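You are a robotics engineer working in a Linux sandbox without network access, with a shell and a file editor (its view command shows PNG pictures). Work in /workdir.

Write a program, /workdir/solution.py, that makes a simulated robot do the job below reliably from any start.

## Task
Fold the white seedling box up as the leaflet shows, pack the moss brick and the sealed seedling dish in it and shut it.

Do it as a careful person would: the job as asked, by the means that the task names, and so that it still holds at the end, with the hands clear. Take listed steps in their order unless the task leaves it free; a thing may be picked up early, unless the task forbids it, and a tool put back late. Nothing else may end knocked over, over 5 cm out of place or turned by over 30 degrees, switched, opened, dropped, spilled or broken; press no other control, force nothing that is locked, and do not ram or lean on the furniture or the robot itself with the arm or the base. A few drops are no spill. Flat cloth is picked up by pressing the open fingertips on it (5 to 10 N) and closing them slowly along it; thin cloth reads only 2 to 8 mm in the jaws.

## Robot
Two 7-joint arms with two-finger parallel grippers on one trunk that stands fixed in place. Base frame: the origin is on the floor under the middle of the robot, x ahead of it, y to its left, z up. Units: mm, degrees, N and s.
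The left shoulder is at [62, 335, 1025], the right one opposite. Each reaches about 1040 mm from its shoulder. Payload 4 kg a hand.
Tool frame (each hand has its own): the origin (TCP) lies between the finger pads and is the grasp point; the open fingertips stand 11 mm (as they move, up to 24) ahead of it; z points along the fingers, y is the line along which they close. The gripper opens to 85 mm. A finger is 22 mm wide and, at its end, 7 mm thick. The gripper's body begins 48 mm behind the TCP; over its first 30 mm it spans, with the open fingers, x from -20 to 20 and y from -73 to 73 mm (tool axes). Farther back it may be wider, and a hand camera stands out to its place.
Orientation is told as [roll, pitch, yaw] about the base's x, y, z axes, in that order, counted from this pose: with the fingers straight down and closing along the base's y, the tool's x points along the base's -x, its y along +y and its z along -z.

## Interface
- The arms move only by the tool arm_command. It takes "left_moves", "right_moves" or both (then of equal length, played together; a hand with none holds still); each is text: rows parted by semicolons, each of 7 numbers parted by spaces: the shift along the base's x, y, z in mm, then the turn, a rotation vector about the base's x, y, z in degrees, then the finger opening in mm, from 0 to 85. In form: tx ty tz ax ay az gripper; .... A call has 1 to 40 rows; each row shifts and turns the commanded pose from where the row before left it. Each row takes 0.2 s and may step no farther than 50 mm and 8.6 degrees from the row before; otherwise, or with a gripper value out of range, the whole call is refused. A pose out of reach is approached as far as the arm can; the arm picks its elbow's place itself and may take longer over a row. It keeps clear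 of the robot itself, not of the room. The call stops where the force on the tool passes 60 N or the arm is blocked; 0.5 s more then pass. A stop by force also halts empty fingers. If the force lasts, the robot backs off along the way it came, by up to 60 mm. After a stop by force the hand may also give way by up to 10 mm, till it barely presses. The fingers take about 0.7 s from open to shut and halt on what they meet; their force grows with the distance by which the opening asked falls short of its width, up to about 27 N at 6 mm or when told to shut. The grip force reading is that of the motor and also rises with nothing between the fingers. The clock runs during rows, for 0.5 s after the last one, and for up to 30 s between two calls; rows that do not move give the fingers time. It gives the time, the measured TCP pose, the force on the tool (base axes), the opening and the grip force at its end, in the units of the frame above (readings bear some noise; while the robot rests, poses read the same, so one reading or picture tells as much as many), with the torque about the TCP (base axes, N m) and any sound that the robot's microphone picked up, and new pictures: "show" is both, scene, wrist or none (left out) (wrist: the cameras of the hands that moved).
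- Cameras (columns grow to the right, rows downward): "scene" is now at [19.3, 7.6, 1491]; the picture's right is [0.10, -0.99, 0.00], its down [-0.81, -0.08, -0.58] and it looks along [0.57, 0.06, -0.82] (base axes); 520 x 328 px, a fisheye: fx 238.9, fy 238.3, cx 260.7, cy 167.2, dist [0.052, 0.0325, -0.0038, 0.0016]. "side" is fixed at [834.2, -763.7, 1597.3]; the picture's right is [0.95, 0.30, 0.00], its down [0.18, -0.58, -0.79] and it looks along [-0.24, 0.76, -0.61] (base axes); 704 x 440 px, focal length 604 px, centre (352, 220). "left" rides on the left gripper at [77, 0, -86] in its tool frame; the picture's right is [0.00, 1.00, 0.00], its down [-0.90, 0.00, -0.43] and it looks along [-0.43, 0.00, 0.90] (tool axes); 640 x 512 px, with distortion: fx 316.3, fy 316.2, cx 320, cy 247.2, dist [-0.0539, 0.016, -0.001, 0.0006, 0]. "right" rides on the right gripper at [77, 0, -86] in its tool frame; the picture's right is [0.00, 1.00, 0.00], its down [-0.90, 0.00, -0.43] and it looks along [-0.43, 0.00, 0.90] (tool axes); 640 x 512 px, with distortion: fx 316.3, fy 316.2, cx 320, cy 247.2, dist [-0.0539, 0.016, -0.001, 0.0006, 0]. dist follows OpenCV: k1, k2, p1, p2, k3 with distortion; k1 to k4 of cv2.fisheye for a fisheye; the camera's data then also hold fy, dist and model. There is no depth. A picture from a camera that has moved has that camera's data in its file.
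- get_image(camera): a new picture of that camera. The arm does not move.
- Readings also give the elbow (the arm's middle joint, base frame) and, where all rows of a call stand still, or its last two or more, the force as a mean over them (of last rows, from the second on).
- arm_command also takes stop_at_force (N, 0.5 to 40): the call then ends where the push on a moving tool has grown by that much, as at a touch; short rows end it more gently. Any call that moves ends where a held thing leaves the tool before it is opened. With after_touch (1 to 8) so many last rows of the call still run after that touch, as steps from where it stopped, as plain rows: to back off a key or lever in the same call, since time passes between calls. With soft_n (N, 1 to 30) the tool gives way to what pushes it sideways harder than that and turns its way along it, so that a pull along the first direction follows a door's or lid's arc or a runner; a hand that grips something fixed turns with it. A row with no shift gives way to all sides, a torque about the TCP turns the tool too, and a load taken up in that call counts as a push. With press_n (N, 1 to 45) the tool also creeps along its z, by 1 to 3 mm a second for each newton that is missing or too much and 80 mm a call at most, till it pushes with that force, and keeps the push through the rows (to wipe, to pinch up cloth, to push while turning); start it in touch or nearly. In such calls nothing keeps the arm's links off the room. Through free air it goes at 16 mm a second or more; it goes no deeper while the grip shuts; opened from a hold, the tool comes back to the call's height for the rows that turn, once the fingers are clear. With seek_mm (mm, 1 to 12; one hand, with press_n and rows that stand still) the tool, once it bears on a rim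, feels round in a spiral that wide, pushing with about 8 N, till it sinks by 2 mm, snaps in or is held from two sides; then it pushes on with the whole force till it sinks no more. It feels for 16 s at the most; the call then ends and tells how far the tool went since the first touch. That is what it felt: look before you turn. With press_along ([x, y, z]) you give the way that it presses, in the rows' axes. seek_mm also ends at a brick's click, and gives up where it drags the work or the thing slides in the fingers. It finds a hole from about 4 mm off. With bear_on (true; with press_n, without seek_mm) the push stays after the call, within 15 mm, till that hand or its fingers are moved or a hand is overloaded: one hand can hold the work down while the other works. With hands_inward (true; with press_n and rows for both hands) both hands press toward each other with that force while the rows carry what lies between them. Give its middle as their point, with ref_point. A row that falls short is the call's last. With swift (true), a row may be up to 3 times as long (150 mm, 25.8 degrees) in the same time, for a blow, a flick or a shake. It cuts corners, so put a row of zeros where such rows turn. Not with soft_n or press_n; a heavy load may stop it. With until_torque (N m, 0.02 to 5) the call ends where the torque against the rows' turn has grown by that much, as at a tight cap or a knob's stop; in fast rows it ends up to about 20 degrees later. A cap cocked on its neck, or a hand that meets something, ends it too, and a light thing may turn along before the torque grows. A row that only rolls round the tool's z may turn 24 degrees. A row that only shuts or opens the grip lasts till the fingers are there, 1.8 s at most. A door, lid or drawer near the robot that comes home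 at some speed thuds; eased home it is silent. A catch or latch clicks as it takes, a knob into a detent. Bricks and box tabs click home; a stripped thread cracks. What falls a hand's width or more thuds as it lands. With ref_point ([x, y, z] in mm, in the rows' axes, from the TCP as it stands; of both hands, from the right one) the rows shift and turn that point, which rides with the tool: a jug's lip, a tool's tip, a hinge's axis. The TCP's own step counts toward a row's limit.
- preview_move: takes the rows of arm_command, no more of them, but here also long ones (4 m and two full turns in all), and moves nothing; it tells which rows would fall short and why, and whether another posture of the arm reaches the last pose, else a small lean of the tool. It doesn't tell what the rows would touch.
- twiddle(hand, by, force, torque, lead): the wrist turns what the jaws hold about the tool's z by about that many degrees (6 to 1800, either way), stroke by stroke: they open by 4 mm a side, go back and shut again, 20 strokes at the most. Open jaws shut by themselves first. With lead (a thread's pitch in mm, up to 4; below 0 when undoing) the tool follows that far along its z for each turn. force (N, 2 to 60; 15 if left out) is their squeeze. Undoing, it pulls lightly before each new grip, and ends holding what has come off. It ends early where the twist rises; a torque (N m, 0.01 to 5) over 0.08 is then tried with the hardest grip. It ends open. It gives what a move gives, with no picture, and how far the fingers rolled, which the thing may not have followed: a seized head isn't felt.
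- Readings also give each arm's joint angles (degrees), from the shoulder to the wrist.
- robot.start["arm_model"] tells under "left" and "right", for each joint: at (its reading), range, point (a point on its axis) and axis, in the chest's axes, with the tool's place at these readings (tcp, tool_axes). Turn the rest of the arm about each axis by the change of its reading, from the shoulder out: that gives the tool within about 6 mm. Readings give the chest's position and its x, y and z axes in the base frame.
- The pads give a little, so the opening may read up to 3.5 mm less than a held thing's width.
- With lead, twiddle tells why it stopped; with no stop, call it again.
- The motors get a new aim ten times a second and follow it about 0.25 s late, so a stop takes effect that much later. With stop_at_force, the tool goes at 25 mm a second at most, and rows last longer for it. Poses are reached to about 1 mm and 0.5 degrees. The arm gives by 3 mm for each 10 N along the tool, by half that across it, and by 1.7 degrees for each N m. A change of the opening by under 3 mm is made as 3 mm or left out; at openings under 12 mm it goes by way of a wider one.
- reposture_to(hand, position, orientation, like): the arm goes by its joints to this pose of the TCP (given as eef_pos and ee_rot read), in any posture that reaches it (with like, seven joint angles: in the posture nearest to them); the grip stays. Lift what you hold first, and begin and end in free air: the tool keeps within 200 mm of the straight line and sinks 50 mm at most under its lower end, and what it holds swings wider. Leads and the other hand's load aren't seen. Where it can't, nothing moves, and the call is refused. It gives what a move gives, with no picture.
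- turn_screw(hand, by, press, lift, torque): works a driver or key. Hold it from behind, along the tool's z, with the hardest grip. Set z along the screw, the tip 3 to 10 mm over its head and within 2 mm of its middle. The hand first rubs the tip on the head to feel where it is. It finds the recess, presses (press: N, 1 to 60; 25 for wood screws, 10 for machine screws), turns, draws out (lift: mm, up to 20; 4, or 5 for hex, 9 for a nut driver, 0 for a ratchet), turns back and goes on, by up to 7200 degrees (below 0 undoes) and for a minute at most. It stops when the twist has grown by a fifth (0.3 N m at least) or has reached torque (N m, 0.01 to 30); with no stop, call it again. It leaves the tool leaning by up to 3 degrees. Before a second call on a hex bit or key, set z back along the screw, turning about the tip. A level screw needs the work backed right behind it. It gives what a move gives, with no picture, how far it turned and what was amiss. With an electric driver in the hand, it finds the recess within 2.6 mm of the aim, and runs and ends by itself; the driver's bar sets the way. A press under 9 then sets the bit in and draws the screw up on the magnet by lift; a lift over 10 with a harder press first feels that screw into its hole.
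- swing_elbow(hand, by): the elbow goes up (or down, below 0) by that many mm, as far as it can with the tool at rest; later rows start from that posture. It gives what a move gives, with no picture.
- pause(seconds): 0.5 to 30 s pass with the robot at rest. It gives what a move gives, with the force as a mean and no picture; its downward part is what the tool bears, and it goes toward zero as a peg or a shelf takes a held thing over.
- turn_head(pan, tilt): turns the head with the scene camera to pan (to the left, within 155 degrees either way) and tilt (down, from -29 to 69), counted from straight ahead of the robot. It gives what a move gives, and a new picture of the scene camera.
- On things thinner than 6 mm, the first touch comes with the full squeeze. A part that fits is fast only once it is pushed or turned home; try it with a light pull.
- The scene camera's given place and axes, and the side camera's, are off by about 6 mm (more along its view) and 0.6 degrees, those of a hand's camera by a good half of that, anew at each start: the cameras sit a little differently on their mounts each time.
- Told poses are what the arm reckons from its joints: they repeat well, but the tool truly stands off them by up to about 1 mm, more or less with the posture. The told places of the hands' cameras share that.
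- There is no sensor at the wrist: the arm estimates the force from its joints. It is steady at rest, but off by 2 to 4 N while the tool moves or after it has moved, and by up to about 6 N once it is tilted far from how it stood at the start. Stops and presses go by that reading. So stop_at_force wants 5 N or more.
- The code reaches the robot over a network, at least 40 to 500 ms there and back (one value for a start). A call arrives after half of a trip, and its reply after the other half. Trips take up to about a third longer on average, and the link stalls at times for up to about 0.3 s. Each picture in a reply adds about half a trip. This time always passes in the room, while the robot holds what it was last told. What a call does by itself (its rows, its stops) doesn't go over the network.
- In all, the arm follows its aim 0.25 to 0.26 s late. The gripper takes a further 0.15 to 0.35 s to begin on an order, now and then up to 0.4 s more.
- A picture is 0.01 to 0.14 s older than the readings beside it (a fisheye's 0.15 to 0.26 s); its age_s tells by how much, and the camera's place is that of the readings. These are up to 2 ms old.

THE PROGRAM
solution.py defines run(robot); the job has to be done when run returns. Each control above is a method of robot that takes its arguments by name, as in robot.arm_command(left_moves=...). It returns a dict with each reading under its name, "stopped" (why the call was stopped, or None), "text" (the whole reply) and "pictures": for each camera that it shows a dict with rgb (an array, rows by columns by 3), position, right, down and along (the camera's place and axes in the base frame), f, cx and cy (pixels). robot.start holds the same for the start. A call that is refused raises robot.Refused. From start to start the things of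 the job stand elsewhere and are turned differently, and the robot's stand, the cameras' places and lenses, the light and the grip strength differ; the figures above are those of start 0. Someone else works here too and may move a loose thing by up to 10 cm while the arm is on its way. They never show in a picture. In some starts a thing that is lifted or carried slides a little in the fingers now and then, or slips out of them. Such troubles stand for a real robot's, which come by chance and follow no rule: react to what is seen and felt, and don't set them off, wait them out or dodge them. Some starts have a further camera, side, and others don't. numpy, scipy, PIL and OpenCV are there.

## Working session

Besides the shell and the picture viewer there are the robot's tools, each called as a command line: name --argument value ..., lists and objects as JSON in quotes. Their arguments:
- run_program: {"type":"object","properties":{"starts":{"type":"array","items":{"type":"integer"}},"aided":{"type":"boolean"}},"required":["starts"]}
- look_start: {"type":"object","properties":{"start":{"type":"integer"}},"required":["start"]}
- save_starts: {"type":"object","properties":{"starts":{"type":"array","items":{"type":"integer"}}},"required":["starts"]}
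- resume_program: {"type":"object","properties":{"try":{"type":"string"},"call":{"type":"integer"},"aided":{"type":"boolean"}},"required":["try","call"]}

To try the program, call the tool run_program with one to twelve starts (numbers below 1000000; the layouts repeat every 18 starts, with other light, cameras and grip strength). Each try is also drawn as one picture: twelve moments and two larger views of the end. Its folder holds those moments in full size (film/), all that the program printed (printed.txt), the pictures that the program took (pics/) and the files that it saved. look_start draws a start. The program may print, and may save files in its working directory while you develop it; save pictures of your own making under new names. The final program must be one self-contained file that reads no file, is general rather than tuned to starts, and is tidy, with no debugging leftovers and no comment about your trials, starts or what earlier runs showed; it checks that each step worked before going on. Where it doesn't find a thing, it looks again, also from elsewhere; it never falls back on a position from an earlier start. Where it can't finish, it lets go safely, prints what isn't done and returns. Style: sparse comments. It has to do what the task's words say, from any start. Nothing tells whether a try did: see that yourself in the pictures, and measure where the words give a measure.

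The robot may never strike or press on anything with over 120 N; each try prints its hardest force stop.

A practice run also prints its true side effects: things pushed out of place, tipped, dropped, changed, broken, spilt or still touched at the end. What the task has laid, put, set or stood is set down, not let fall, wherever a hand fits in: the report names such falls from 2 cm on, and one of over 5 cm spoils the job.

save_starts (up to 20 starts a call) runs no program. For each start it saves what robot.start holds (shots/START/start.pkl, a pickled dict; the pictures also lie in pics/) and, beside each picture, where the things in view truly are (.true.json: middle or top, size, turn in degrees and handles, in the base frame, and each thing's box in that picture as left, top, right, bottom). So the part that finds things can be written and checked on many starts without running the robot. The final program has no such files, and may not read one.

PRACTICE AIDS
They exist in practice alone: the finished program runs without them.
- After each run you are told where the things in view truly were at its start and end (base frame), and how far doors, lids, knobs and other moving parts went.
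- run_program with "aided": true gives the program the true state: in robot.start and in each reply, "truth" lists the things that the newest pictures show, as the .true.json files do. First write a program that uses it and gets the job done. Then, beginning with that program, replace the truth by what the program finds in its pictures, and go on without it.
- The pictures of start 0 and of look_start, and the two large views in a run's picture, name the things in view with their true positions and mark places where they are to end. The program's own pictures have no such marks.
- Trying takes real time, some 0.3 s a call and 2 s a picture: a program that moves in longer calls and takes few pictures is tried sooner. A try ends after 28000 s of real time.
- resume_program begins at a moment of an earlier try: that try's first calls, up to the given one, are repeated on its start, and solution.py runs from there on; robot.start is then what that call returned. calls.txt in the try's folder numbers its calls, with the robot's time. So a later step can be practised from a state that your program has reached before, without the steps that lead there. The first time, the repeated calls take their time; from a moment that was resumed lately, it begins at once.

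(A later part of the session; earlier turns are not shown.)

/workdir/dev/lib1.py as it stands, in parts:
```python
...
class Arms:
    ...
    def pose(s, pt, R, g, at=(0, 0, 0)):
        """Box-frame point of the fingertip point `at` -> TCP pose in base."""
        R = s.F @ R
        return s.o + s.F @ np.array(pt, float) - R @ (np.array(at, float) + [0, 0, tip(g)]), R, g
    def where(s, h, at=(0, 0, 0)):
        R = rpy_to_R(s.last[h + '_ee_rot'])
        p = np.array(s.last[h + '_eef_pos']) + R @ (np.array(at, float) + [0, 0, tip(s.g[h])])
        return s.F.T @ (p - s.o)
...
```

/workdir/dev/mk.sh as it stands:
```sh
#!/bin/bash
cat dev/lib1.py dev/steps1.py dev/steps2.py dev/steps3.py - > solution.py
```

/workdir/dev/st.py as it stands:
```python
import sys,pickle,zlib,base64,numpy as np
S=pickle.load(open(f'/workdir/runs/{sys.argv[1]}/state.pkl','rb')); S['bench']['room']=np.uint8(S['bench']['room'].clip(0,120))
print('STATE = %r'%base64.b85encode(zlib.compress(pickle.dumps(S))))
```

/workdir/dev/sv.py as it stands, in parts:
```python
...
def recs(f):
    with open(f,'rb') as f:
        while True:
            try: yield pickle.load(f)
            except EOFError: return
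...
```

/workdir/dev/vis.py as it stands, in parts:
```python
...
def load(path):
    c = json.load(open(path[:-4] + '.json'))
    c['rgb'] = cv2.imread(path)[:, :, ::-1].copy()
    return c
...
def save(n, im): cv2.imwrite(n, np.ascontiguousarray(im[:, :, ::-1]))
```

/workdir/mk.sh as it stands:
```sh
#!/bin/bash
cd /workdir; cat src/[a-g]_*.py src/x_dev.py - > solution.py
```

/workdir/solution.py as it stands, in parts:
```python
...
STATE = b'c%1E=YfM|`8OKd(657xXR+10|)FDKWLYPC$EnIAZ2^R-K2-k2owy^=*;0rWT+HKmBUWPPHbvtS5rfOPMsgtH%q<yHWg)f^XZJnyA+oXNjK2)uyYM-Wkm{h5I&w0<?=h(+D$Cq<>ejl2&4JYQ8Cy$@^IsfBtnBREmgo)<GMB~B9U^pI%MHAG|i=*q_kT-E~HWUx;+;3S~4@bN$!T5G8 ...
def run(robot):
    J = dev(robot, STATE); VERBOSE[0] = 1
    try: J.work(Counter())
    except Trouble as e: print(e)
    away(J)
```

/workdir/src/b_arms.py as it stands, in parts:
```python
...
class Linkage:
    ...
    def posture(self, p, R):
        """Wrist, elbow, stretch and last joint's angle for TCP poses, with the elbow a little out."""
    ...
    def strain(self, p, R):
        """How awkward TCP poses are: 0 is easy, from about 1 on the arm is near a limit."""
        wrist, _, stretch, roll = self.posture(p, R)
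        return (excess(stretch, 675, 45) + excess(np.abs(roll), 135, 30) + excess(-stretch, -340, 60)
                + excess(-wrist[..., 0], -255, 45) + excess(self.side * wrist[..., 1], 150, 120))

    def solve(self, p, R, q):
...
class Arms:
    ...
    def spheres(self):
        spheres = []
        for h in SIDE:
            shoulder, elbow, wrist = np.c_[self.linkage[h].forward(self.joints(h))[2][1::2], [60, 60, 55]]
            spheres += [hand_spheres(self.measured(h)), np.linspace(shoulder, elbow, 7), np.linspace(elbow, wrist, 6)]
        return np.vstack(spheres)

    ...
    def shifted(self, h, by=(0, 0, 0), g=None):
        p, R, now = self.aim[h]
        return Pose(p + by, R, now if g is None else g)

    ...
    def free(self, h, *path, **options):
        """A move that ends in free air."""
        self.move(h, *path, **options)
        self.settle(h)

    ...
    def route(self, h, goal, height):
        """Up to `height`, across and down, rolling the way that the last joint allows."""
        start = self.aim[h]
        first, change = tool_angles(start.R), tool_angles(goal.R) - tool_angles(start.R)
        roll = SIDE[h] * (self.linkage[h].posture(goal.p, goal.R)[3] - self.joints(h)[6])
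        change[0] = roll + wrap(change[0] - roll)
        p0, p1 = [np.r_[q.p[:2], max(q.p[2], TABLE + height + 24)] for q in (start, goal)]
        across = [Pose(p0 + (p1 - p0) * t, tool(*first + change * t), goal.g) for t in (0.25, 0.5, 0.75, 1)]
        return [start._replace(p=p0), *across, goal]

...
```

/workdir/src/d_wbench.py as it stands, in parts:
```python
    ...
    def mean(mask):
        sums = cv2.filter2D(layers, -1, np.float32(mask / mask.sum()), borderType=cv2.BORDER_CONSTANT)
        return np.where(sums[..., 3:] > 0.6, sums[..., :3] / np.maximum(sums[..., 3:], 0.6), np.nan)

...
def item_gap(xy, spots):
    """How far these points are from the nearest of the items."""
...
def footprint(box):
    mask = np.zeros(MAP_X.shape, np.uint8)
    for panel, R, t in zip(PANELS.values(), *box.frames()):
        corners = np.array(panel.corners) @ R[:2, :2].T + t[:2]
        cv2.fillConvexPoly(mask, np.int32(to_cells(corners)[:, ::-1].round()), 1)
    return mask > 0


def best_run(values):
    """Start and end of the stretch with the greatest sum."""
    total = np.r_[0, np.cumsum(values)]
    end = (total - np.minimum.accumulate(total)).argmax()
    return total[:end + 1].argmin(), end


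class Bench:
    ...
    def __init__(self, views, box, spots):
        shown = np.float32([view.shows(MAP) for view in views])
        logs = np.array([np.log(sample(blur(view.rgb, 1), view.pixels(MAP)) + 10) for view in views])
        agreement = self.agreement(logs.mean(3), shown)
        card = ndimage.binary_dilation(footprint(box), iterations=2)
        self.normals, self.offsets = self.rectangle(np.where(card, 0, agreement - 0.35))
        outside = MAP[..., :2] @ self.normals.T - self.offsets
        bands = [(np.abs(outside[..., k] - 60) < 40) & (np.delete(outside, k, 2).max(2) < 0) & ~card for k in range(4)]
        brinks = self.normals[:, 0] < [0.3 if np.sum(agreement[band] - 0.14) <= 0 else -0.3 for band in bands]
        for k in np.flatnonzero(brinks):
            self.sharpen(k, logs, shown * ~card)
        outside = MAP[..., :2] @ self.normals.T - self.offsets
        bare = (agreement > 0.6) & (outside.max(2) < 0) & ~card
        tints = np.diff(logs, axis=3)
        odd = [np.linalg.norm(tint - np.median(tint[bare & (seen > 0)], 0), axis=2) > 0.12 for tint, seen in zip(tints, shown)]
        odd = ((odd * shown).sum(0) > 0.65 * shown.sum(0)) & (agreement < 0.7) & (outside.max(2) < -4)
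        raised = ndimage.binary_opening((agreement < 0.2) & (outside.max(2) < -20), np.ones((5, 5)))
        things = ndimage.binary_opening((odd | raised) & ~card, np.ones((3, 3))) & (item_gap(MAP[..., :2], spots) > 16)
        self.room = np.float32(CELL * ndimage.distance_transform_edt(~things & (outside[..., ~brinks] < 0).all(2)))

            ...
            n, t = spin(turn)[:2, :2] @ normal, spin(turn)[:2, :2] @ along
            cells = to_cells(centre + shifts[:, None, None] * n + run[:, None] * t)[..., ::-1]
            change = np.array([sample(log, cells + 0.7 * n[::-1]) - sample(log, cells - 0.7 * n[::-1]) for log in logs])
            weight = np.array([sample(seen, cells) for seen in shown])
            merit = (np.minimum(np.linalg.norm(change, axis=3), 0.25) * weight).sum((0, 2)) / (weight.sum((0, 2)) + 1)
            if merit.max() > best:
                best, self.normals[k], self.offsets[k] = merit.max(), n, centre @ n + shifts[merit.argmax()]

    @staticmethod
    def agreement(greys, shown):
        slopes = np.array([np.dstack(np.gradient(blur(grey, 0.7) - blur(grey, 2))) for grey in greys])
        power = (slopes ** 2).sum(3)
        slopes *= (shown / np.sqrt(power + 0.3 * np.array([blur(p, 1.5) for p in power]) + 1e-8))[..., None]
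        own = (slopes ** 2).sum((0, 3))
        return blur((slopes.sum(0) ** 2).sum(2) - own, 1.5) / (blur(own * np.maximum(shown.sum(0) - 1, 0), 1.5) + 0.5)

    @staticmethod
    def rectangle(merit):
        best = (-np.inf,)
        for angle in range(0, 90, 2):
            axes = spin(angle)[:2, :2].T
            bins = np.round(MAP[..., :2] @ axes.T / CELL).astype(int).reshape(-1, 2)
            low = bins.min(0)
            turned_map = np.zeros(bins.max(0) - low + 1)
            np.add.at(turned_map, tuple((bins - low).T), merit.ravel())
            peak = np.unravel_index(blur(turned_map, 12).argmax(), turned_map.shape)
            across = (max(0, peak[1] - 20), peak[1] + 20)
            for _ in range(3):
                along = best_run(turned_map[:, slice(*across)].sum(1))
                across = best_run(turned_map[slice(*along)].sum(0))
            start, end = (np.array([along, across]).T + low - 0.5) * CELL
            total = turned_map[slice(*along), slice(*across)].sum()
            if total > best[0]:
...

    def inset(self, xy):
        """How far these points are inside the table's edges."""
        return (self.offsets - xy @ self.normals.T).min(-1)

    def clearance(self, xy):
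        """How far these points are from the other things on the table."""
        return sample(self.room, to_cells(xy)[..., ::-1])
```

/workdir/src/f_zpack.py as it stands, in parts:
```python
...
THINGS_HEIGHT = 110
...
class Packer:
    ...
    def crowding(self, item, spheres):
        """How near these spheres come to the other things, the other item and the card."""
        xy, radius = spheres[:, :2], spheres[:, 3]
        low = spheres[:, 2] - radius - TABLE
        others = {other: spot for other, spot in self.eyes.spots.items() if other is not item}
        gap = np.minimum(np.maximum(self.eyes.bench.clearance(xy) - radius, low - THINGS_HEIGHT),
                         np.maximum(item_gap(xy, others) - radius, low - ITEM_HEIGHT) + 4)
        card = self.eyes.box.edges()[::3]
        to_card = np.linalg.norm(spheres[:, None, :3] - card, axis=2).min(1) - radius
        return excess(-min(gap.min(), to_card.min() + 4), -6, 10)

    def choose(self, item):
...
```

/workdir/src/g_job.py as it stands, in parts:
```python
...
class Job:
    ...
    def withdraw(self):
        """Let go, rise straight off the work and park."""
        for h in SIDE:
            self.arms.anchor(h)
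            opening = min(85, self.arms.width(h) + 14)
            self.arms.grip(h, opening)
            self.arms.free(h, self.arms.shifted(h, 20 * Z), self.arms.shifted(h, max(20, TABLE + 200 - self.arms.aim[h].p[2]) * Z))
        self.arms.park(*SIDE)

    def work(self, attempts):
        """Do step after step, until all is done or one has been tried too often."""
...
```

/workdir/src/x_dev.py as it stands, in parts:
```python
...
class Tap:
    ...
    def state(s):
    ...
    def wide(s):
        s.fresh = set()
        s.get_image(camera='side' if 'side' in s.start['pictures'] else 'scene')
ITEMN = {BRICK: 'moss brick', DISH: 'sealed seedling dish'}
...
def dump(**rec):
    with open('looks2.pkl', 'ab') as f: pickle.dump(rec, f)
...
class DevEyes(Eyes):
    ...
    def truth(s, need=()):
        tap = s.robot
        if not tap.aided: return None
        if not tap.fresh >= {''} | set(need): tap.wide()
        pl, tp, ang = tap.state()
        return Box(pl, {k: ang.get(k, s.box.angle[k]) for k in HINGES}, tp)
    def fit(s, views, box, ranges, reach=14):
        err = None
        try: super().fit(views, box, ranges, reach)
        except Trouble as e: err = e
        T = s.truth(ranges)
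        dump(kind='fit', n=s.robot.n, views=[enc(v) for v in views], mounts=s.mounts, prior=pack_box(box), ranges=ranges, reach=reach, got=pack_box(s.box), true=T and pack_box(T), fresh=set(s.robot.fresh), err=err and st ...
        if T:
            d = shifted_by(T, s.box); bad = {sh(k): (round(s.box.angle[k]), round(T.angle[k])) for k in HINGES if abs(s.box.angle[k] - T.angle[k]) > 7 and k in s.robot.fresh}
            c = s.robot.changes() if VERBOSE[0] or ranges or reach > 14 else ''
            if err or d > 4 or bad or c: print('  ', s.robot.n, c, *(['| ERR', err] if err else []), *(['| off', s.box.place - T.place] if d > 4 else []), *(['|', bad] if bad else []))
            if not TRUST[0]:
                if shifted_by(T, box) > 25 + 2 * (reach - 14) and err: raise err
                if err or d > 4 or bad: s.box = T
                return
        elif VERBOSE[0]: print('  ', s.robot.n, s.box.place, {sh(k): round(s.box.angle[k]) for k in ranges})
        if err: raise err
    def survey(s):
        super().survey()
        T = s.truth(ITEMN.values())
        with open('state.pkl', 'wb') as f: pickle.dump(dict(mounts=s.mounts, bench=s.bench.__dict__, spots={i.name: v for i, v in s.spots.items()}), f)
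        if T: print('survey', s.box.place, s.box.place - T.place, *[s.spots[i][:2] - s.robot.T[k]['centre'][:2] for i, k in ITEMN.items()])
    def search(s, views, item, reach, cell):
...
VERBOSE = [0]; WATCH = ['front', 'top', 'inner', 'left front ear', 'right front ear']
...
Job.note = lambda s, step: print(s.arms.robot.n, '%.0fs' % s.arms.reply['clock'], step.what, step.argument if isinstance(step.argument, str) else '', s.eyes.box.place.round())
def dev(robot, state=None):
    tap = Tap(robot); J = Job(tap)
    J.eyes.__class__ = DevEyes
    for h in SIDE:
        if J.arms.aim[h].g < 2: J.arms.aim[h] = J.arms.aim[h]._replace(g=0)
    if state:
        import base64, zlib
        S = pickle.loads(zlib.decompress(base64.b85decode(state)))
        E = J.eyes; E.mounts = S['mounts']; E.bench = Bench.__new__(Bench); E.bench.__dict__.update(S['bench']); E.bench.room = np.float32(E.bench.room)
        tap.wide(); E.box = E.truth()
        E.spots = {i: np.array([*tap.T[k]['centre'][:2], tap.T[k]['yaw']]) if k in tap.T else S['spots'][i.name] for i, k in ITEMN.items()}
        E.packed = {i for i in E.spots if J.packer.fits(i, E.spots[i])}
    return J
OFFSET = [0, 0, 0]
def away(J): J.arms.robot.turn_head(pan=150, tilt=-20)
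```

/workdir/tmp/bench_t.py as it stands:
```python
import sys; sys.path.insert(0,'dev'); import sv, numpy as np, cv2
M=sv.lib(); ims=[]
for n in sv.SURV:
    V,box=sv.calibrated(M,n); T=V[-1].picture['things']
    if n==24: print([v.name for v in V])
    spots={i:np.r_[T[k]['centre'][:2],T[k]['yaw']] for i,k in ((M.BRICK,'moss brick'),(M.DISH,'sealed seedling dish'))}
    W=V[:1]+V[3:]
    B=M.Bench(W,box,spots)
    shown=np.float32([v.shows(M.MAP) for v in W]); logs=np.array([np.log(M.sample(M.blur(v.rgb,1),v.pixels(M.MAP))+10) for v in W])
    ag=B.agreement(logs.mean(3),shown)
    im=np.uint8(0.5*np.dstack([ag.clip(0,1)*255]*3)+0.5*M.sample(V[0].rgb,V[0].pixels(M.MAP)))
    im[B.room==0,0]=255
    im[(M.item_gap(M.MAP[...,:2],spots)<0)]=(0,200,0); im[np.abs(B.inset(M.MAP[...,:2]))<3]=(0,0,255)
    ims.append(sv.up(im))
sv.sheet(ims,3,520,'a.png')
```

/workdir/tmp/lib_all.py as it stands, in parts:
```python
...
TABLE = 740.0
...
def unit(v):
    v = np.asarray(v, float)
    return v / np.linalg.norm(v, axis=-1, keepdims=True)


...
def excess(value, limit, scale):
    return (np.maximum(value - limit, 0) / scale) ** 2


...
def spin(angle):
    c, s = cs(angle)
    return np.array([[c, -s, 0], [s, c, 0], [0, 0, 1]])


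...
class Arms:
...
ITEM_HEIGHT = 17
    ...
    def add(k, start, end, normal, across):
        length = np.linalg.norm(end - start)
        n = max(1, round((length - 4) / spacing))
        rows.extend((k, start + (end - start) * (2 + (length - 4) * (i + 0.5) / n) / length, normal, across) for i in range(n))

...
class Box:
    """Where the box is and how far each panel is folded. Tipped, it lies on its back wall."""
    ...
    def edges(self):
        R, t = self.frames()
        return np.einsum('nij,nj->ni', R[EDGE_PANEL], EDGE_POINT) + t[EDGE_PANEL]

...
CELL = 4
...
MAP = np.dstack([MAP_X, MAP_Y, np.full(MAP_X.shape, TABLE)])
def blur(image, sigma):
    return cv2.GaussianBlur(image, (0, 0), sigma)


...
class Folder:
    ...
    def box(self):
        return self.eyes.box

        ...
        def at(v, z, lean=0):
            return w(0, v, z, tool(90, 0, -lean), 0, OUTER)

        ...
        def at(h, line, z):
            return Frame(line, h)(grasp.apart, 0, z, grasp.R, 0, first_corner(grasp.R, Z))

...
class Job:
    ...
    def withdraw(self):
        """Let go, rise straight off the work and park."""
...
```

View /workdir/tmp/a.png

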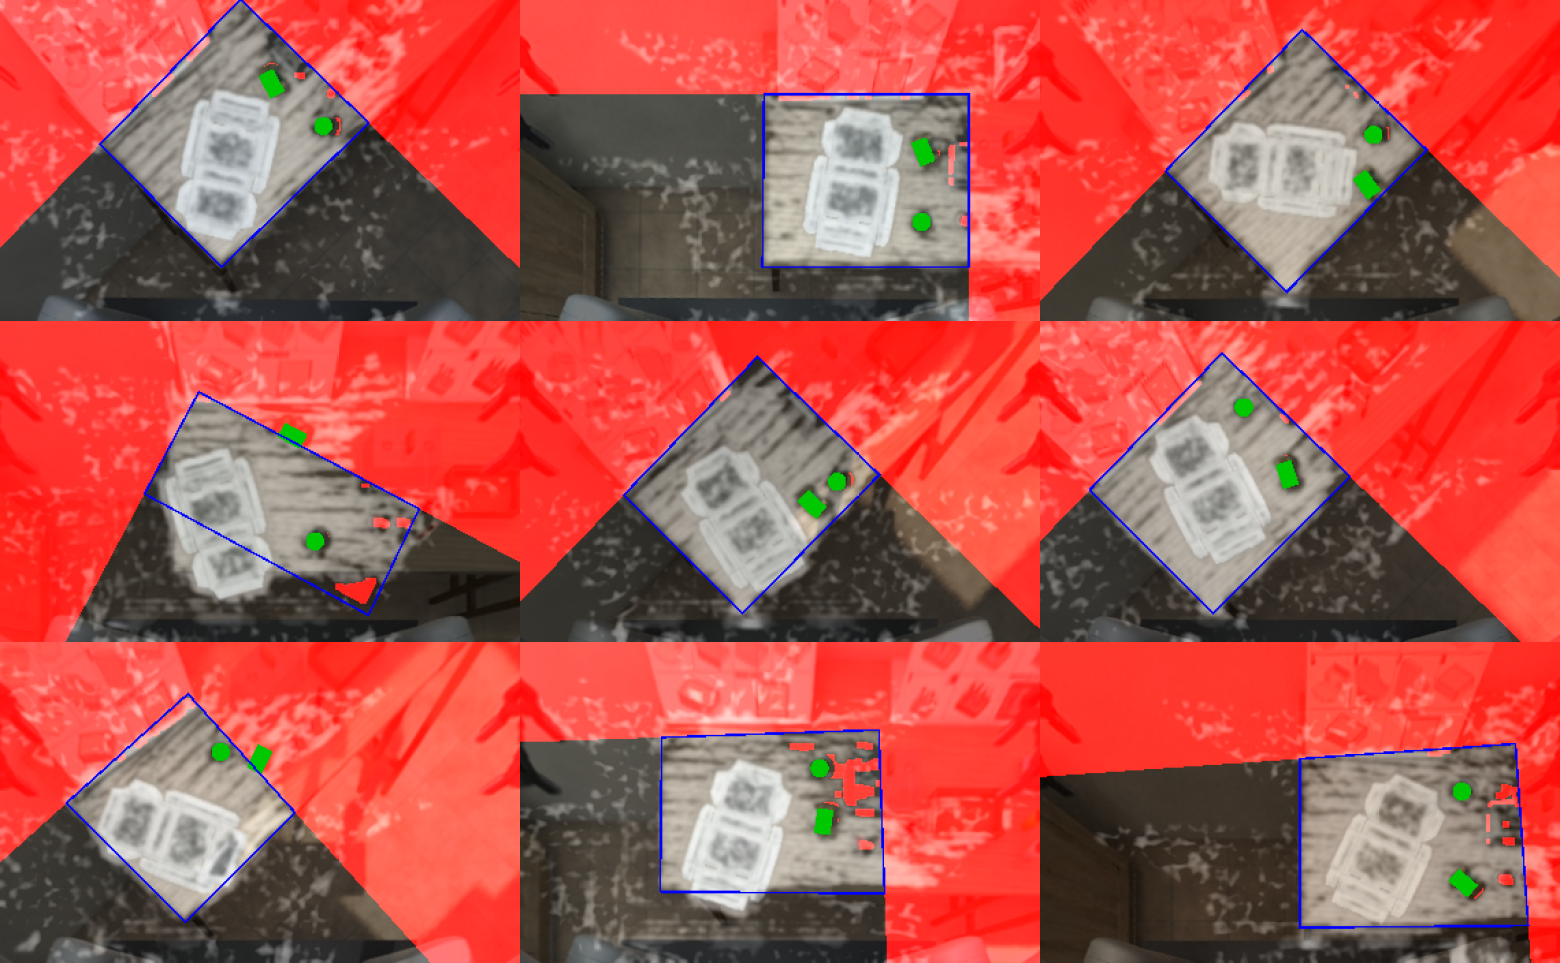

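```bash
cd /workdir; python3 - <<'E'
s=open('src/d_wbench.py').read()
s=s.replace('''        agreement = self.agreement(logs.mean(3), shown)
        card = ndimage.binary_dilation(footprint(box), iterations=2)
        self.normals, self.offsets = self.rectangle(np.where(card, 0, agreement - 0.35))
''','''        agreement, slopes = self.agreement(logs.mean(3), shown)
        card = ndimage.binary_dilation(footprint(box), iterations=2)
        grain = np.angle(np.sum(np.exp(4j * np.arctan2(slopes[..., 0], slopes[..., 1])) * (agreement > 0.5) * ~card), deg=True) / 4
        self.normals, self.offsets = self.rectangle(np.where(card, 0.1, agreement - 0.35), grain)
''')
s=s.replace('''        things = ndimage.binary_opening((odd | raised) & ~card, np.ones((3, 3))) & (item_gap(MAP[..., :2], spots) > 16)
''','''        things = ndimage.binary_opening((odd | raised) & ~card & (item_gap(MAP[..., :2], spots) > 22), np.ones((3, 3)))
''')
s=s.replace('''        return blur((slopes.sum(0) ** 2).sum(2) - own, 1.5) / (blur(own * np.maximum(shown.sum(0) - 1, 0), 1.5) + 0.5)
''','''        shared = blur((slopes.sum(0) ** 2).sum(2) - own, 1.5)
        return shared / (blur(own * np.maximum(shown.sum(0) - 1, 0), 1.5) + 0.5), slopes.sum(0)
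''')
a=s.index("    @staticmethod\n    def rectangle"); b=s.index("    def inset")
s=s[:a]+'''    @staticmethod
    def rectangle(merit, angle):
        """Normals and offsets of the rectangle at this angle that holds the most merit."""
        axes = spin(angle)[:2, :2].T
        bins = np.round(MAP[..., :2] @ axes.T / CELL).astype(int).reshape(-1, 2)
        low = bins.min(0)
        turned_map = np.zeros(bins.max(0) - low + 1)
        np.add.at(turned_map, tuple((bins - low).T), merit.ravel())
        peak = np.unravel_index(blur(turned_map, 12).argmax(), turned_map.shape)
        across = (max(0, peak[1] - 20), peak[1] + 20)
        for _ in range(3):
            along = best_run(turned_map[:, slice(*across)].sum(1))
            across = best_run(turned_map[slice(*along)].sum(0))
        start, end = (np.array([along, across]).T + low - 0.5) * CELL
        return np.vstack([axes, -axes]), np.r_[end, -start]

'''+s[b:]
s=s.replace("np.angle(np.sum(np.exp(4j * np.arctan2(slopes[..., 0], slopes[..., 1]))","np.angle(np.sum(np.exp(4j * np.arctan2(slopes[..., 1], slopes[..., 0]))")
open('src/d_wbench.py','w').write(s)
E
sed -i 's/ag=B.agreement(logs.mean(3),shown)/ag=B.agreement(logs.mean(3),shown)[0]; print(n,M.heading(B.normals))/' tmp/bench_t.py; python3 tmp/bench_t.py
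```

```text
19 [  41.97  134.97 -135.53  -48.03]
20 [ -4.74  89.26 179.26 -94.74]
22 [  42.56  135.06 -134.44  -47.44]
['scene', 'left', 'right', 'right', 'right', 'right', 'left', 'left', 'left']
24 [ -4.15  89.85 179.85 -94.15]
7 [  42.2  135.2 -134.3  -47.8]
29 [  42.48  134.98 -135.02  -47.52]
12 [  41.57  135.07 -134.93  -48.43]
33 [ -4.64  89.36 179.36 -94.64]
16 [  -3.71   90.29 -179.71  -93.71]
```

View /workdir/tmp/a.png

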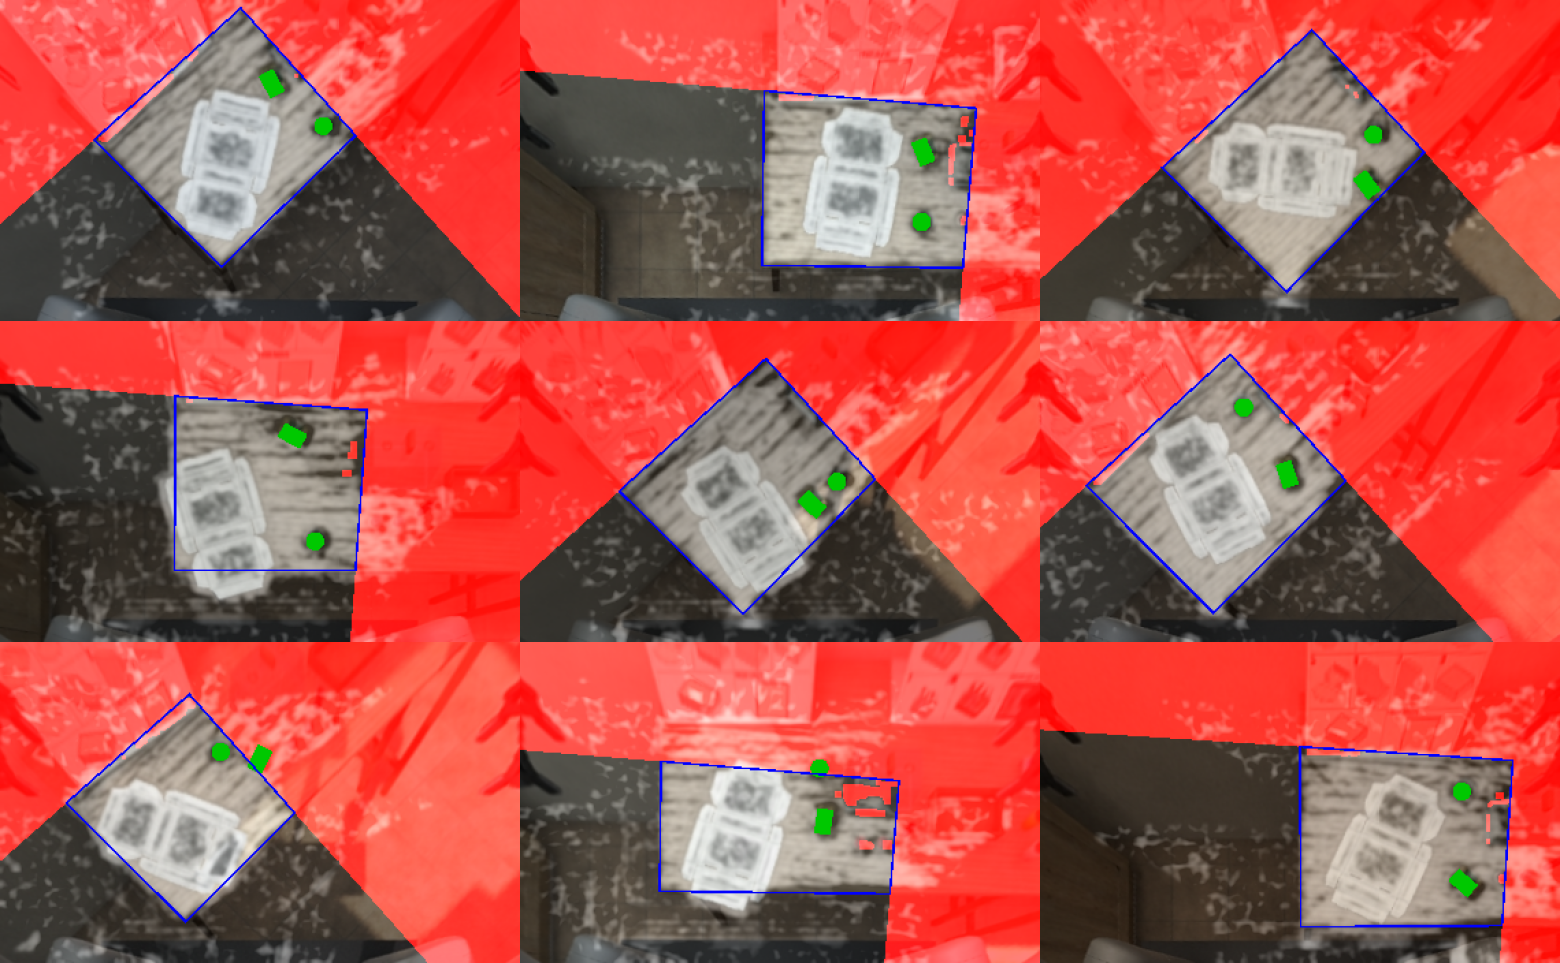

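```bash
cd /workdir; python3 - <<'E'
s=open('src/d_wbench.py').read()
s=s.replace('''        self.normals, self.offsets = self.rectangle(np.where(card, 0.1, agreement - 0.35), grain)
''','''        merit = np.where(card, 0.05, agreement - 0.3)
        _, self.normals, self.offsets = max((self.rectangle(merit, grain + turn) for turn in range(-8, 9, 2)), key=lambda found: found[0])
''')
s=s.replace('''"""Normals and offsets of the rectangle at this angle that holds the most merit."""''','''"""The most merit that a rectangle at this angle holds, and its normals and offsets."""''')
s=s.replace("        return np.vstack([axes, -axes]), np.r_[end, -start]","        return turned_map[slice(*along), slice(*across)].sum(), np.vstack([axes, -axes]), np.r_[end, -start]")
open('src/d_wbench.py','w').write(s)
E
python3 tmp/bench_t.py
```

```text
19 [  45.97  134.47 -135.53  -44.03]
20 [  1.26  89.76 179.76 -88.74]
22 [  46.56  135.06 -134.44  -43.44]
['scene', 'left', 'right', 'right', 'right', 'right', 'left', 'left', 'left']
24 [   1.85   90.35 -179.65  -88.15]
7 [  46.2  135.2 -134.3  -43.8]
29 [  44.48  134.98 -135.52  -45.52]
12 [  41.57  135.07 -134.93  -48.43]
33 [  1.36  89.86 179.36 -88.64]
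16 [   4.29   90.29 -179.71  -85.71]
```

View /workdir/tmp/a.png

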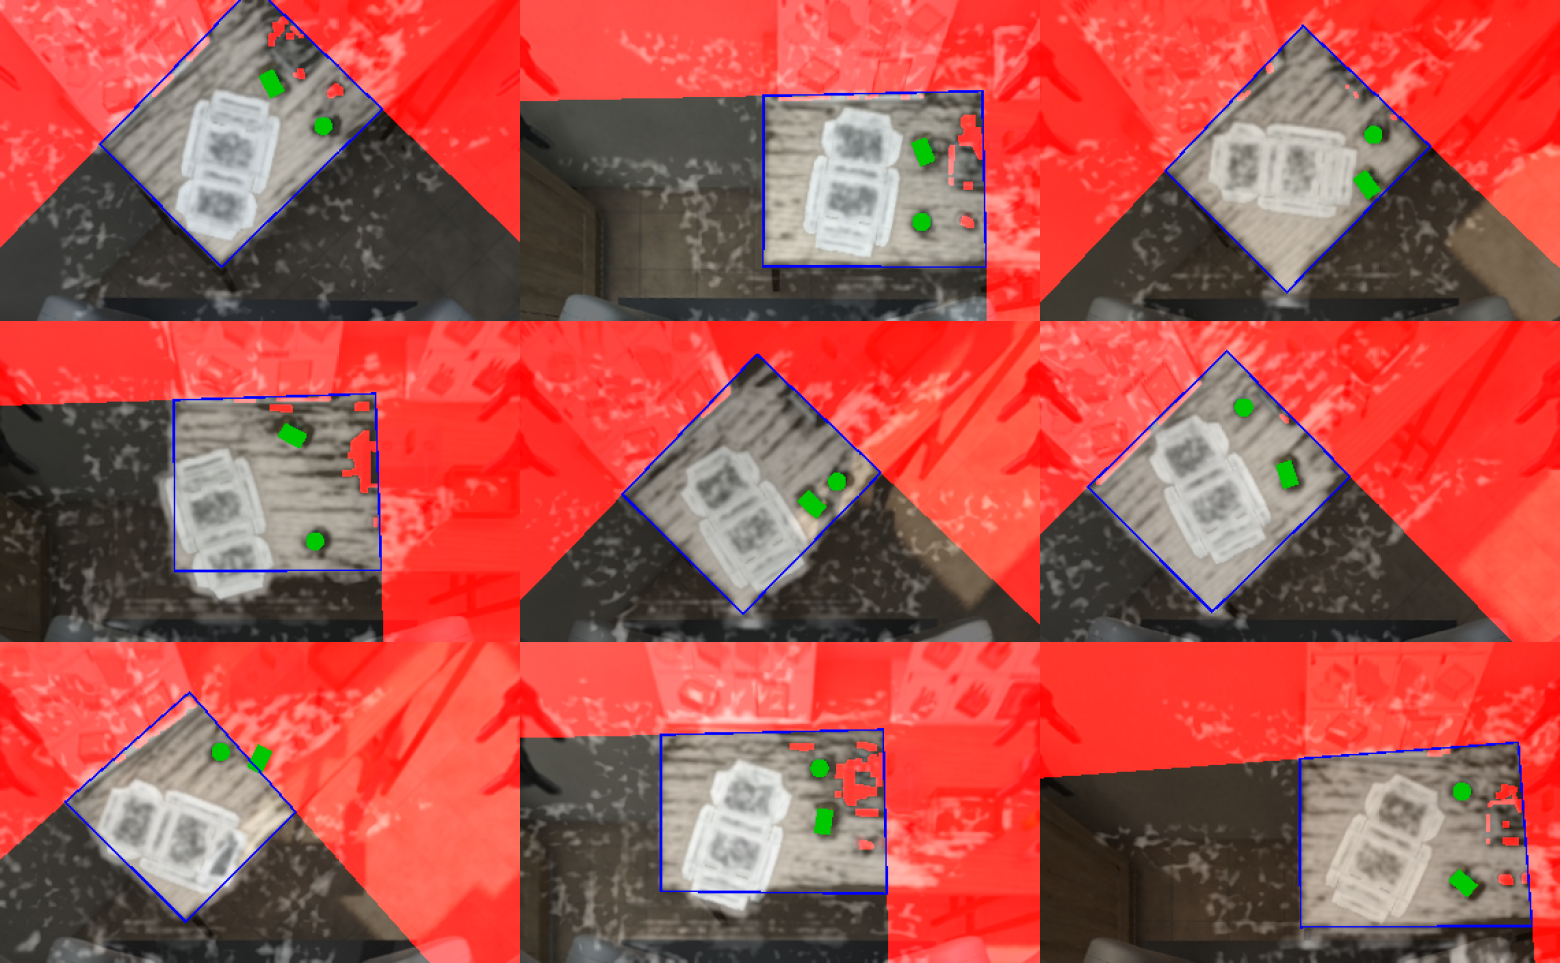

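```bash
cd /workdir; python3 - <<'E'
s=open('src/d_wbench.py').read()
s=s.replace('''        things = ndimage.binary_opening((odd | raised) & ~card & (item_gap(MAP[..., :2], spots) > 22), np.ones((3, 3)))
        self.room = np.float32(CELL * ndimage.distance_transform_edt(~things & (outside[..., ~brinks] < 0).all(2)))
''','''        to_items = item_gap(MAP[..., :2], spots)
        things = ndimage.binary_opening((odd | raised) & ~card & (to_items > 22), np.ones((3, 3)))
        known = (outside[..., ~brinks] < 0).all(2) | (to_items < 35)
        self.room = np.float32(CELL * ndimage.distance_transform_edt(known & ~things))
''')
open('src/d_wbench.py','w').write(s)
s=open('src/b_arms.py').read()
s=s.replace('''        return (excess(stretch, 675, 45) + excess(np.abs(roll), 135, 30) + excess(-stretch, -340, 60)
                + excess(-wrist[..., 0], -255, 45) + excess(self.side * wrist[..., 1], 150, 120))
''','''        return (excess(stretch, 675, 45) + excess(stretch, 718, 8) + excess(np.abs(roll), 135, 30) + excess(-stretch, -340, 60)
                + excess(-wrist[..., 0], -255, 45) + excess(self.side * wrist[..., 1], 150, 120))

    def within_reach(self, pose):
        """The pose, drawn level toward the shoulder if it is too far."""
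        wrist, _, stretch, _ = self.posture(pose.p, pose.R)
        return pose._replace(p=pose.p + 1.3 * max(0, stretch - 720) * unit((self.shoulder - wrist) * [1, 1, 0]))
''')
s=s.replace("        return [start._replace(p=p0), *across, goal]","        return [*map(self.linkage[h].within_reach, [start._replace(p=p0), *across]), goal]")
open('src/b_arms.py','w').write(s)
s=open('src/f_zpack.py').read()
s=s.replace('''        gap = np.minimum(np.maximum(self.eyes.bench.clearance(xy) - radius, low - THINGS_HEIGHT),
                         np.maximum(item_gap(xy, others) - radius, low - ITEM_HEIGHT) + 4)
        card = self.eyes.box.edges()[::3]
        to_card = np.linalg.norm(spheres[:, None, :3] - card, axis=2).min(1) - radius
        return excess(-min(gap.min(), to_card.min() + 4), -6, 10)
''','''        to_things = np.maximum(self.eyes.bench.clearance(xy) - radius, low - THINGS_HEIGHT)
        to_item = np.maximum(item_gap(xy, others) - radius, low - ITEM_HEIGHT)
        to_card = np.linalg.norm(spheres[:, None, :3] - self.eyes.box.edges()[::3], axis=2).min(1) - radius
        return excess(-to_things.min(), -6, 20) + excess(-min(to_item.min(), to_card.min()), -2, 8)
''')
open('src/f_zpack.py','w').write(s)
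s=open('src/g_job.py').read()
s=s.replace('''            self.arms.free(h, self.arms.shifted(h, 20 * Z), self.arms.shifted(h, max(20, TABLE + 200 - self.arms.aim[h].p[2]) * Z))
''','''            rises = [self.arms.shifted(h, rise * Z) for rise in (20, max(20, TABLE + 200 - self.arms.aim[h].p[2]))]
            self.arms.free(h, *map(self.arms.linkage[h].within_reach, rises))
''')
open('src/g_job.py','w').write(s)
E
(python3 dev/st.py 069_start13; cat <<'E'
def run(robot):
    J = dev(robot, STATE); VERBOSE[0] = 1
    try: J.work(Counter())
    except Trouble as e: print(e)
    away(J)
E
) | ./mk.sh; tail -8 runs/084_start13/calls.txt
```

```text
262 502.5 s arm_command
263 503.7 s arm_command
264 506.3 s arm_command
265 508.4 s arm_command
266 508.5 s get_image
267 514.6 s arm_command
268 518.3 s arm_command
269 521.1 s turn_head
```

resume_program --try "runs/084_start13" --call 266 --aided true

```text
start 13: the program ran to its end; ended at 526 s after 10 calls; force stops 0; side effects: seedling box lid is still touched; picture: runs/085_start13/film.png
truly, at the start (base frame, mm): white seedling box middle [478.0, 129.0, 741.0], turned -78.0 degrees; moss brick middle [712.0, -54.0, 748.0], turned 27.0 degrees; white seedling box inside top [479.0, 129.0, 743.0], turned -78.0 degrees; sealed seedling dish middle [546.0, -74.0, 748.0], turned 115.0 degrees; white seedling box right side middle [500.0, 24.0, 741.0], turned to 0.0 degrees (shut 90.0, open 0.0); red vent plug middle [728.0, -170.0, 750.0], turned 135.0 degrees; white seedling box right front ear middle [413.0, 6.0, 741.0], turned to -0.0 degrees (shut 90.0, open 0.0); white seedling box left side middle [456.0, 234.0, 741.0], turned to 0.0 degrees (shut 90.0, open 0.0); white seedling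 box right back ear middle [584.0, 42.0, 741.0], turned to 0.0 degrees (shut 90.0, open 0.0); white seedling box left back ear middle [541.0, 251.0, 741.0], turned to 0.0 degrees (shut 90.0, open 0.0); white seedling box left front ear middle [369.0, 216.0, 741.0], turned to -0.0 degrees (shut 90.0, open 0.0); white seedling box back wall middle [563.0, 147.0, 741.0], turned to -0.0 degrees (shut 90.0, open 0.0); red vent plug middle [774.0, -216.0, 750.0], turned 135.0 degrees; white seedling box left lid wing middle [626.0, 259.0, 741.0], turned to 0.0 degrees (shut 90.0, open 0.0); white seedling box front wall middle [392.0, 111.0, 741.0], turned to -0.0 degrees (shut 90.0, open 0.0); white seedling box right lid wing middle [666.0, 69.0, 741.0], turned to 0.0 degrees (shut 90.0, open 0.0)
truly, at the end (base frame, mm): white seedling box middle [427.0, 87.0, 778.0], turned -79.0 degrees; moss brick middle [712.0, -54.0, 748.0], turned 27.0 degrees; white seedling box inside top [429.0, 88.0, 778.0], turned -79.0 degrees; sealed seedling dish middle [546.0, -74.0, 748.0], turned 115.0 degrees; white seedling box back wall middle [503.0, 102.0, 742.0], turned to 29.1 degrees (shut 90.0, open 0.0); white seedling box lid middle [583.0, 117.0, 741.0], turned to 2.3 degrees (shut 90.0, open 0.0); white seedling box front wall middle [381.0, 79.0, 830.0], turned to 89.3 degrees (shut 90.0, open 0.0); white seedling box wall top middle [394.0, 81.0, 846.0], turned to 87.4 degrees (shut 90.0, open 0.0); white seedling box inner wall middle [387.0, 80.0, 827.0], turned to 91.6 degrees (shut 90.0, open 0.0); white seedling box left back ear middle [480.0, 162.0, 762.0], turned to 85.6 degrees (shut 90.0, open 0.0); white seedling box right back ear middle [504.0, 37.0, 761.0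], turned to 85.2 degrees (shut 90.0, open 0.0); white seedling box left lid wing middle [571.0, 198.0, 757.0], turned to 89.9 degrees (shut 90.0, open 0.0); white seedling box right lid wing middle [601.0, 36.0, 757.0], turned to 89.0 degrees (shut 90.0, open 0.0); white seedling box lid flap middle [655.0, 130.0, 753.0], turned to 45.4 degrees (shut 90.0, open 0.0); white seedling box left side middle [421.0, 175.0, 795.0], turned to 88.8 degrees (shut 90.0, open 0.0); white seedling box right side middle [453.0, 4.0, 795.0], turned to 88.9 degrees (shut 90.0, open 0.0)
truly, parts that move: white seedling box right side turns from 90 (shut) to 0 (open) degrees: 0 at the start, 0 to 89.1 on the way, 88.9 at the end; white seedling box right front ear turns from 90 (shut) to 0 (open) degrees: -0 at the start, -0 to 89.5 on the way, 89.5 at the end; white seedling box left side turns from 90 (shut) to 0 (open) degrees: 0 at the start, 0 to 89.1 on the way, 88.8 at the end; white seedling box right back ear turns from 90 (shut) to 0 (open) degrees: 0 at the start, 0 to 85.8 on the way, 85.2 at the end; white seedling box left back ear turns from 90 (shut) to 0 (open) degrees: 0 at the start, 0 to 86.3 on the way, 85.6 at the end; white seedling box left front ear turns from 90 (shut) to 0 (open) degrees: -0 at the start, -0 to 89.5 on the way, 89.5 at the end; white seedling box back wall turns from 90 (shut) to 0 (open) degrees: -0 at the start, -0.2 to 34.6 on the way, 29.1 at the end; white seedling box left lid wing turns from 90 (shut) to 0 (open) degrees: 0 at the start, 0 to 172 on the way, 89.9 at the end
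1 508s raise the back wall right [429.  90. -75.]
   4 @429,88,-79 BAC 34 FLA 45 FRO 89 INN 92 lbe 86 lfe 90 ls 89 lw 90 rbe 85 rfe 90 rs 89 rw 89 TOP 87 | {'BAC': (0, 34), 'rw': (0, 89)}
   9 @417,84,-79 BAC 29 LID 2 | ERR the box is not as expected | off [11.5  3.5  0. ]
the box is not as expected
```

```bash
cd /workdir; python3 - <<'E'
s=open('src/x_dev.py').read()
s=s.replace("def dev(robot, state=None):","def dev(robot, state=None, park=True):")
s=s.replace("        tap.wide(); E.box = E.truth()\n","        if park: J.withdraw()\n        tap.wide(); E.box = E.truth()\n")
open('src/x_dev.py','w').write(s)
E
cat > dev/res.sh <<'F'
#!/bin/bash
# res.sh RUN VERBOSE 'body'
cd /workdir; (python3 dev/st.py $1; cat <<E
def run(robot):
    J = dev(robot, STATE); VERBOSE[0] = $2; A, E, F, P = J.arms, J.eyes, J.folder, J.packer
    try:
        ${3:-J.work(Counter())}
    except Trouble as e: print(e)
    away(J)
E
) | ./mk.sh
F
chmod +x dev/res.sh; dev/res.sh 069_start13 1
```

```text
(no output)
```

resume_program --try "runs/084_start13" --call 266 --aided true

```text
start 13: the program ran to its end; ended at 541 s after 16 calls; force stops 0; side effects: seedling box lid is still touched; seedling box flap is still touched; picture: runs/086_start13/film.png
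truly, at the start (base frame, mm): white seedling box middle [478.0, 129.0, 741.0], turned -78.0 degrees; moss brick middle [712.0, -54.0, 748.0], turned 27.0 degrees; white seedling box inside top [479.0, 129.0, 743.0], turned -78.0 degrees; sealed seedling dish middle [546.0, -74.0, 748.0], turned 115.0 degrees; white seedling box right side middle [500.0, 24.0, 741.0], turned to 0.0 degrees (shut 90.0, open 0.0); red vent plug middle [728.0, -170.0, 750.0], turned 135.0 degrees; white seedling box right front ear middle [413.0, 6.0, 741.0], turned to -0.0 degrees (shut 90.0, open 0.0); white seedling box left side middle [456.0, 234.0, 741.0], turned to 0.0 degrees (shut 90.0, open 0.0); white seedling box right back ear middle [584.0, 42.0, 741.0], turned to 0.0 degrees (shut 90.0, open 0.0); white seedling box left back ear middle [541.0, 251.0, 741.0], turned to 0.0 degrees (shut 90.0, open 0.0); white seedling box left front ear middle [369.0, 216.0, 741.0], turned to -0.0 degrees (shut 90.0, open 0.0); white seedling box back wall middle [563.0, 147.0, 741.0], turned to -0.0 degrees (shut 90.0, open 0.0); red vent plug middle [774.0, -216.0, 750.0], turned 135.0 degrees; white seedling box left lid wing middle [626.0, 259.0, 741.0], turned to 0.0 degrees (shut 90.0, open 0.0); white seedling box front wall middle [392.0, 111.0, 741.0], turned to -0.0 degrees (shut 90.0, open 0.0); white seedling box right lid wing middle [666.0, 69.0, 741.0], turned to 0.0 degrees (shut 90.0, open 0.0)
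truly, at the end (base frame, mm): white seedling box middle [430.0, 91.0, 776.0], turned -76.0 degrees; moss brick middle [712.0, -54.0, 748.0], turned 27.0 degrees; white seedling box inside top [432.0, 92.0, 776.0], turned -76.0 degrees; sealed seedling dish middle [546.0, -74.0, 748.0], turned 115.0 degrees; white seedling box back wall middle [505.0, 111.0, 741.0], turned to 30.6 degrees (shut 90.0, open 0.0); white seedling box lid middle [580.0, 130.0, 764.0], turned to 22.0 degrees (shut 90.0, open 0.0); white seedling box front wall middle [384.0, 80.0, 828.0], turned to 89.3 degrees (shut 90.0, open 0.0); white seedling box wall top middle [397.0, 83.0, 844.0], turned to 87.4 degrees (shut 90.0, open 0.0); white seedling box inner wall middle [391.0, 81.0, 825.0], turned to 91.6 degrees (shut 90.0, open 0.0); white seedling box right back ear middle [510.0, 46.0, 760.0], turned to 85.2 degrees (shut 90.0, open 0.0); white seedling box left back ear middle [478.0, 170.0, 760.0], turned to 85.7 degrees (shut 90.0, open 0.0); white seedling box left lid wing middle [557.0, 209.0, 779.0], turned to 89.9 degrees (shut 90.0, open 0.0); white seedling box lid flap middle [637.0, 145.0, 803.0], turned to 62.4 degrees (shut 90.0, open 0.0); white seedling box right side middle [462.0, 10.0, 793.0], turned to 88.9 degrees (shut 90.0, open 0.0); white seedling box left side middle [418.0, 178.0, 793.0], turned to 88.8 degrees (shut 90.0, open 0.0); box leaflet middle [816.0, 303.0, 873.0], turned -58.0 degrees
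truly, parts that move: white seedling box right side turns from 90 (shut) to 0 (open) degrees: 0 at the start, 0 to 88.9 on the way, 88.9 at the end; white seedling box right front ear turns from 90 (shut) to 0 (open) degrees: -0 at the start, -0 to 89.5 on the way, 89.5 at the end; white seedling box left side turns from 90 (shut) to 0 (open) degrees: 0 at the start, 0 to 88.9 on the way, 88.8 at the end; white seedling box right back ear turns from 90 (shut) to 0 (open) degrees: 0 at the start, 0 to 85.2 on the way, 85.2 at the end; white seedling box left back ear turns from 90 (shut) to 0 (open) degrees: 0 at the start, 0 to 85.7 on the way, 85.7 at the end; white seedling box left front ear turns from 90 (shut) to 0 (open) degrees: -0 at the start, -0 to 89.5 on the way, 89.5 at the end; white seedling box back wall turns from 90 (shut) to 0 (open) degrees: -0 at the start, -0 to 34.6 on the way, 30.6 at the end; white seedling box left lid wing turns from 90 (shut) to 0 (open) degrees: 0 at the start, 0 to 89.9 on the way, 89.9 at the end
7 523s raise the back wall right [429.  90. -75.]
   10 @429,90,-75 BAC 35 FLA 45 FRO 89 INN 92 lbe 86 lfe 90 ls 89 lw 90 rbe 85 rfe 90 rs 89 rw 89 TOP 87 | {'rw': (0, 89)}
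   15 @421,90,-76 BAC 31 FLA 62 LID 22 | ERR the box is not as expected | off [8.3 0.  1. ] | {'LID': (0, 22), 'FLA': (45, 62)}
the box is not as expected
```

```bash
cd /workdir; python3 - <<'E'
s=open('src/x_dev.py').read()
s=s.replace("dump(kind='fit', n=s.robot.n,","dump(kind='fit', clock=s.arms.reply['clock'], n=s.robot.n,")
s=s.replace("        if park: J.withdraw()\n        tap.wide(); E.box = E.truth()\n","""        past = [b for c, b in S['boxes'] if c <= robot.start['clock'] + 0.01]
        E.box = Box(*past[-1])
        if park: J.withdraw()
        tap.wide(); E.box = E.truth()
""")
s=s.replace("def dev(robot, state=None, park=True):","def dev(robot, state=None, park=False):")
s=s.replace("    def survey(s):\n        super().survey()\n        T = s.truth(ITEMN.values())\n        with open('state.pkl', 'wb') as f: pickle.dump(dict(mounts=s.mounts, bench=s.bench.__dict__, spots={i.name: v for i, v in s.spots.items()}), f)\n",
"    def save(s):\n        with open('state.pkl', 'wb') as f: pickle.dump(dict(mounts=s.mounts, bench=s.bench.__dict__, spots={i.name: v for i, v in s.spots.items()}), f)\n    def survey(s):\n        super().survey()\n        T = s.truth(ITEMN.values()); s.save()\n")
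s=s.replace("    return J\nOFFSET","        E.save()\n    return J\nOFFSET")
open('src/x_dev.py','w').write(s)
E
cat > dev/st.py <<'E'
import sys,pickle,zlib,base64,os,numpy as np
sys.path.insert(0,'/workdir/dev'); import sv
runs=sys.argv[1].split(',')
S=pickle.load(open(f'/workdir/runs/{runs[0]}/state.pkl','rb')); S['bench']['room']=np.uint8(S['bench']['room'].clip(0,120))
S['boxes']=[(r.get('clock',0),r['true'] or r['got']) for run in runs for r in sv.recs(f'/workdir/runs/{run}/looks2.pkl') if r['kind']=='fit']
print('STATE = %r'%base64.b85encode(zlib.compress(pickle.dumps(S))))
E
dev/res.sh 069_start13,084_start13 1
```

```text
(no output)
```

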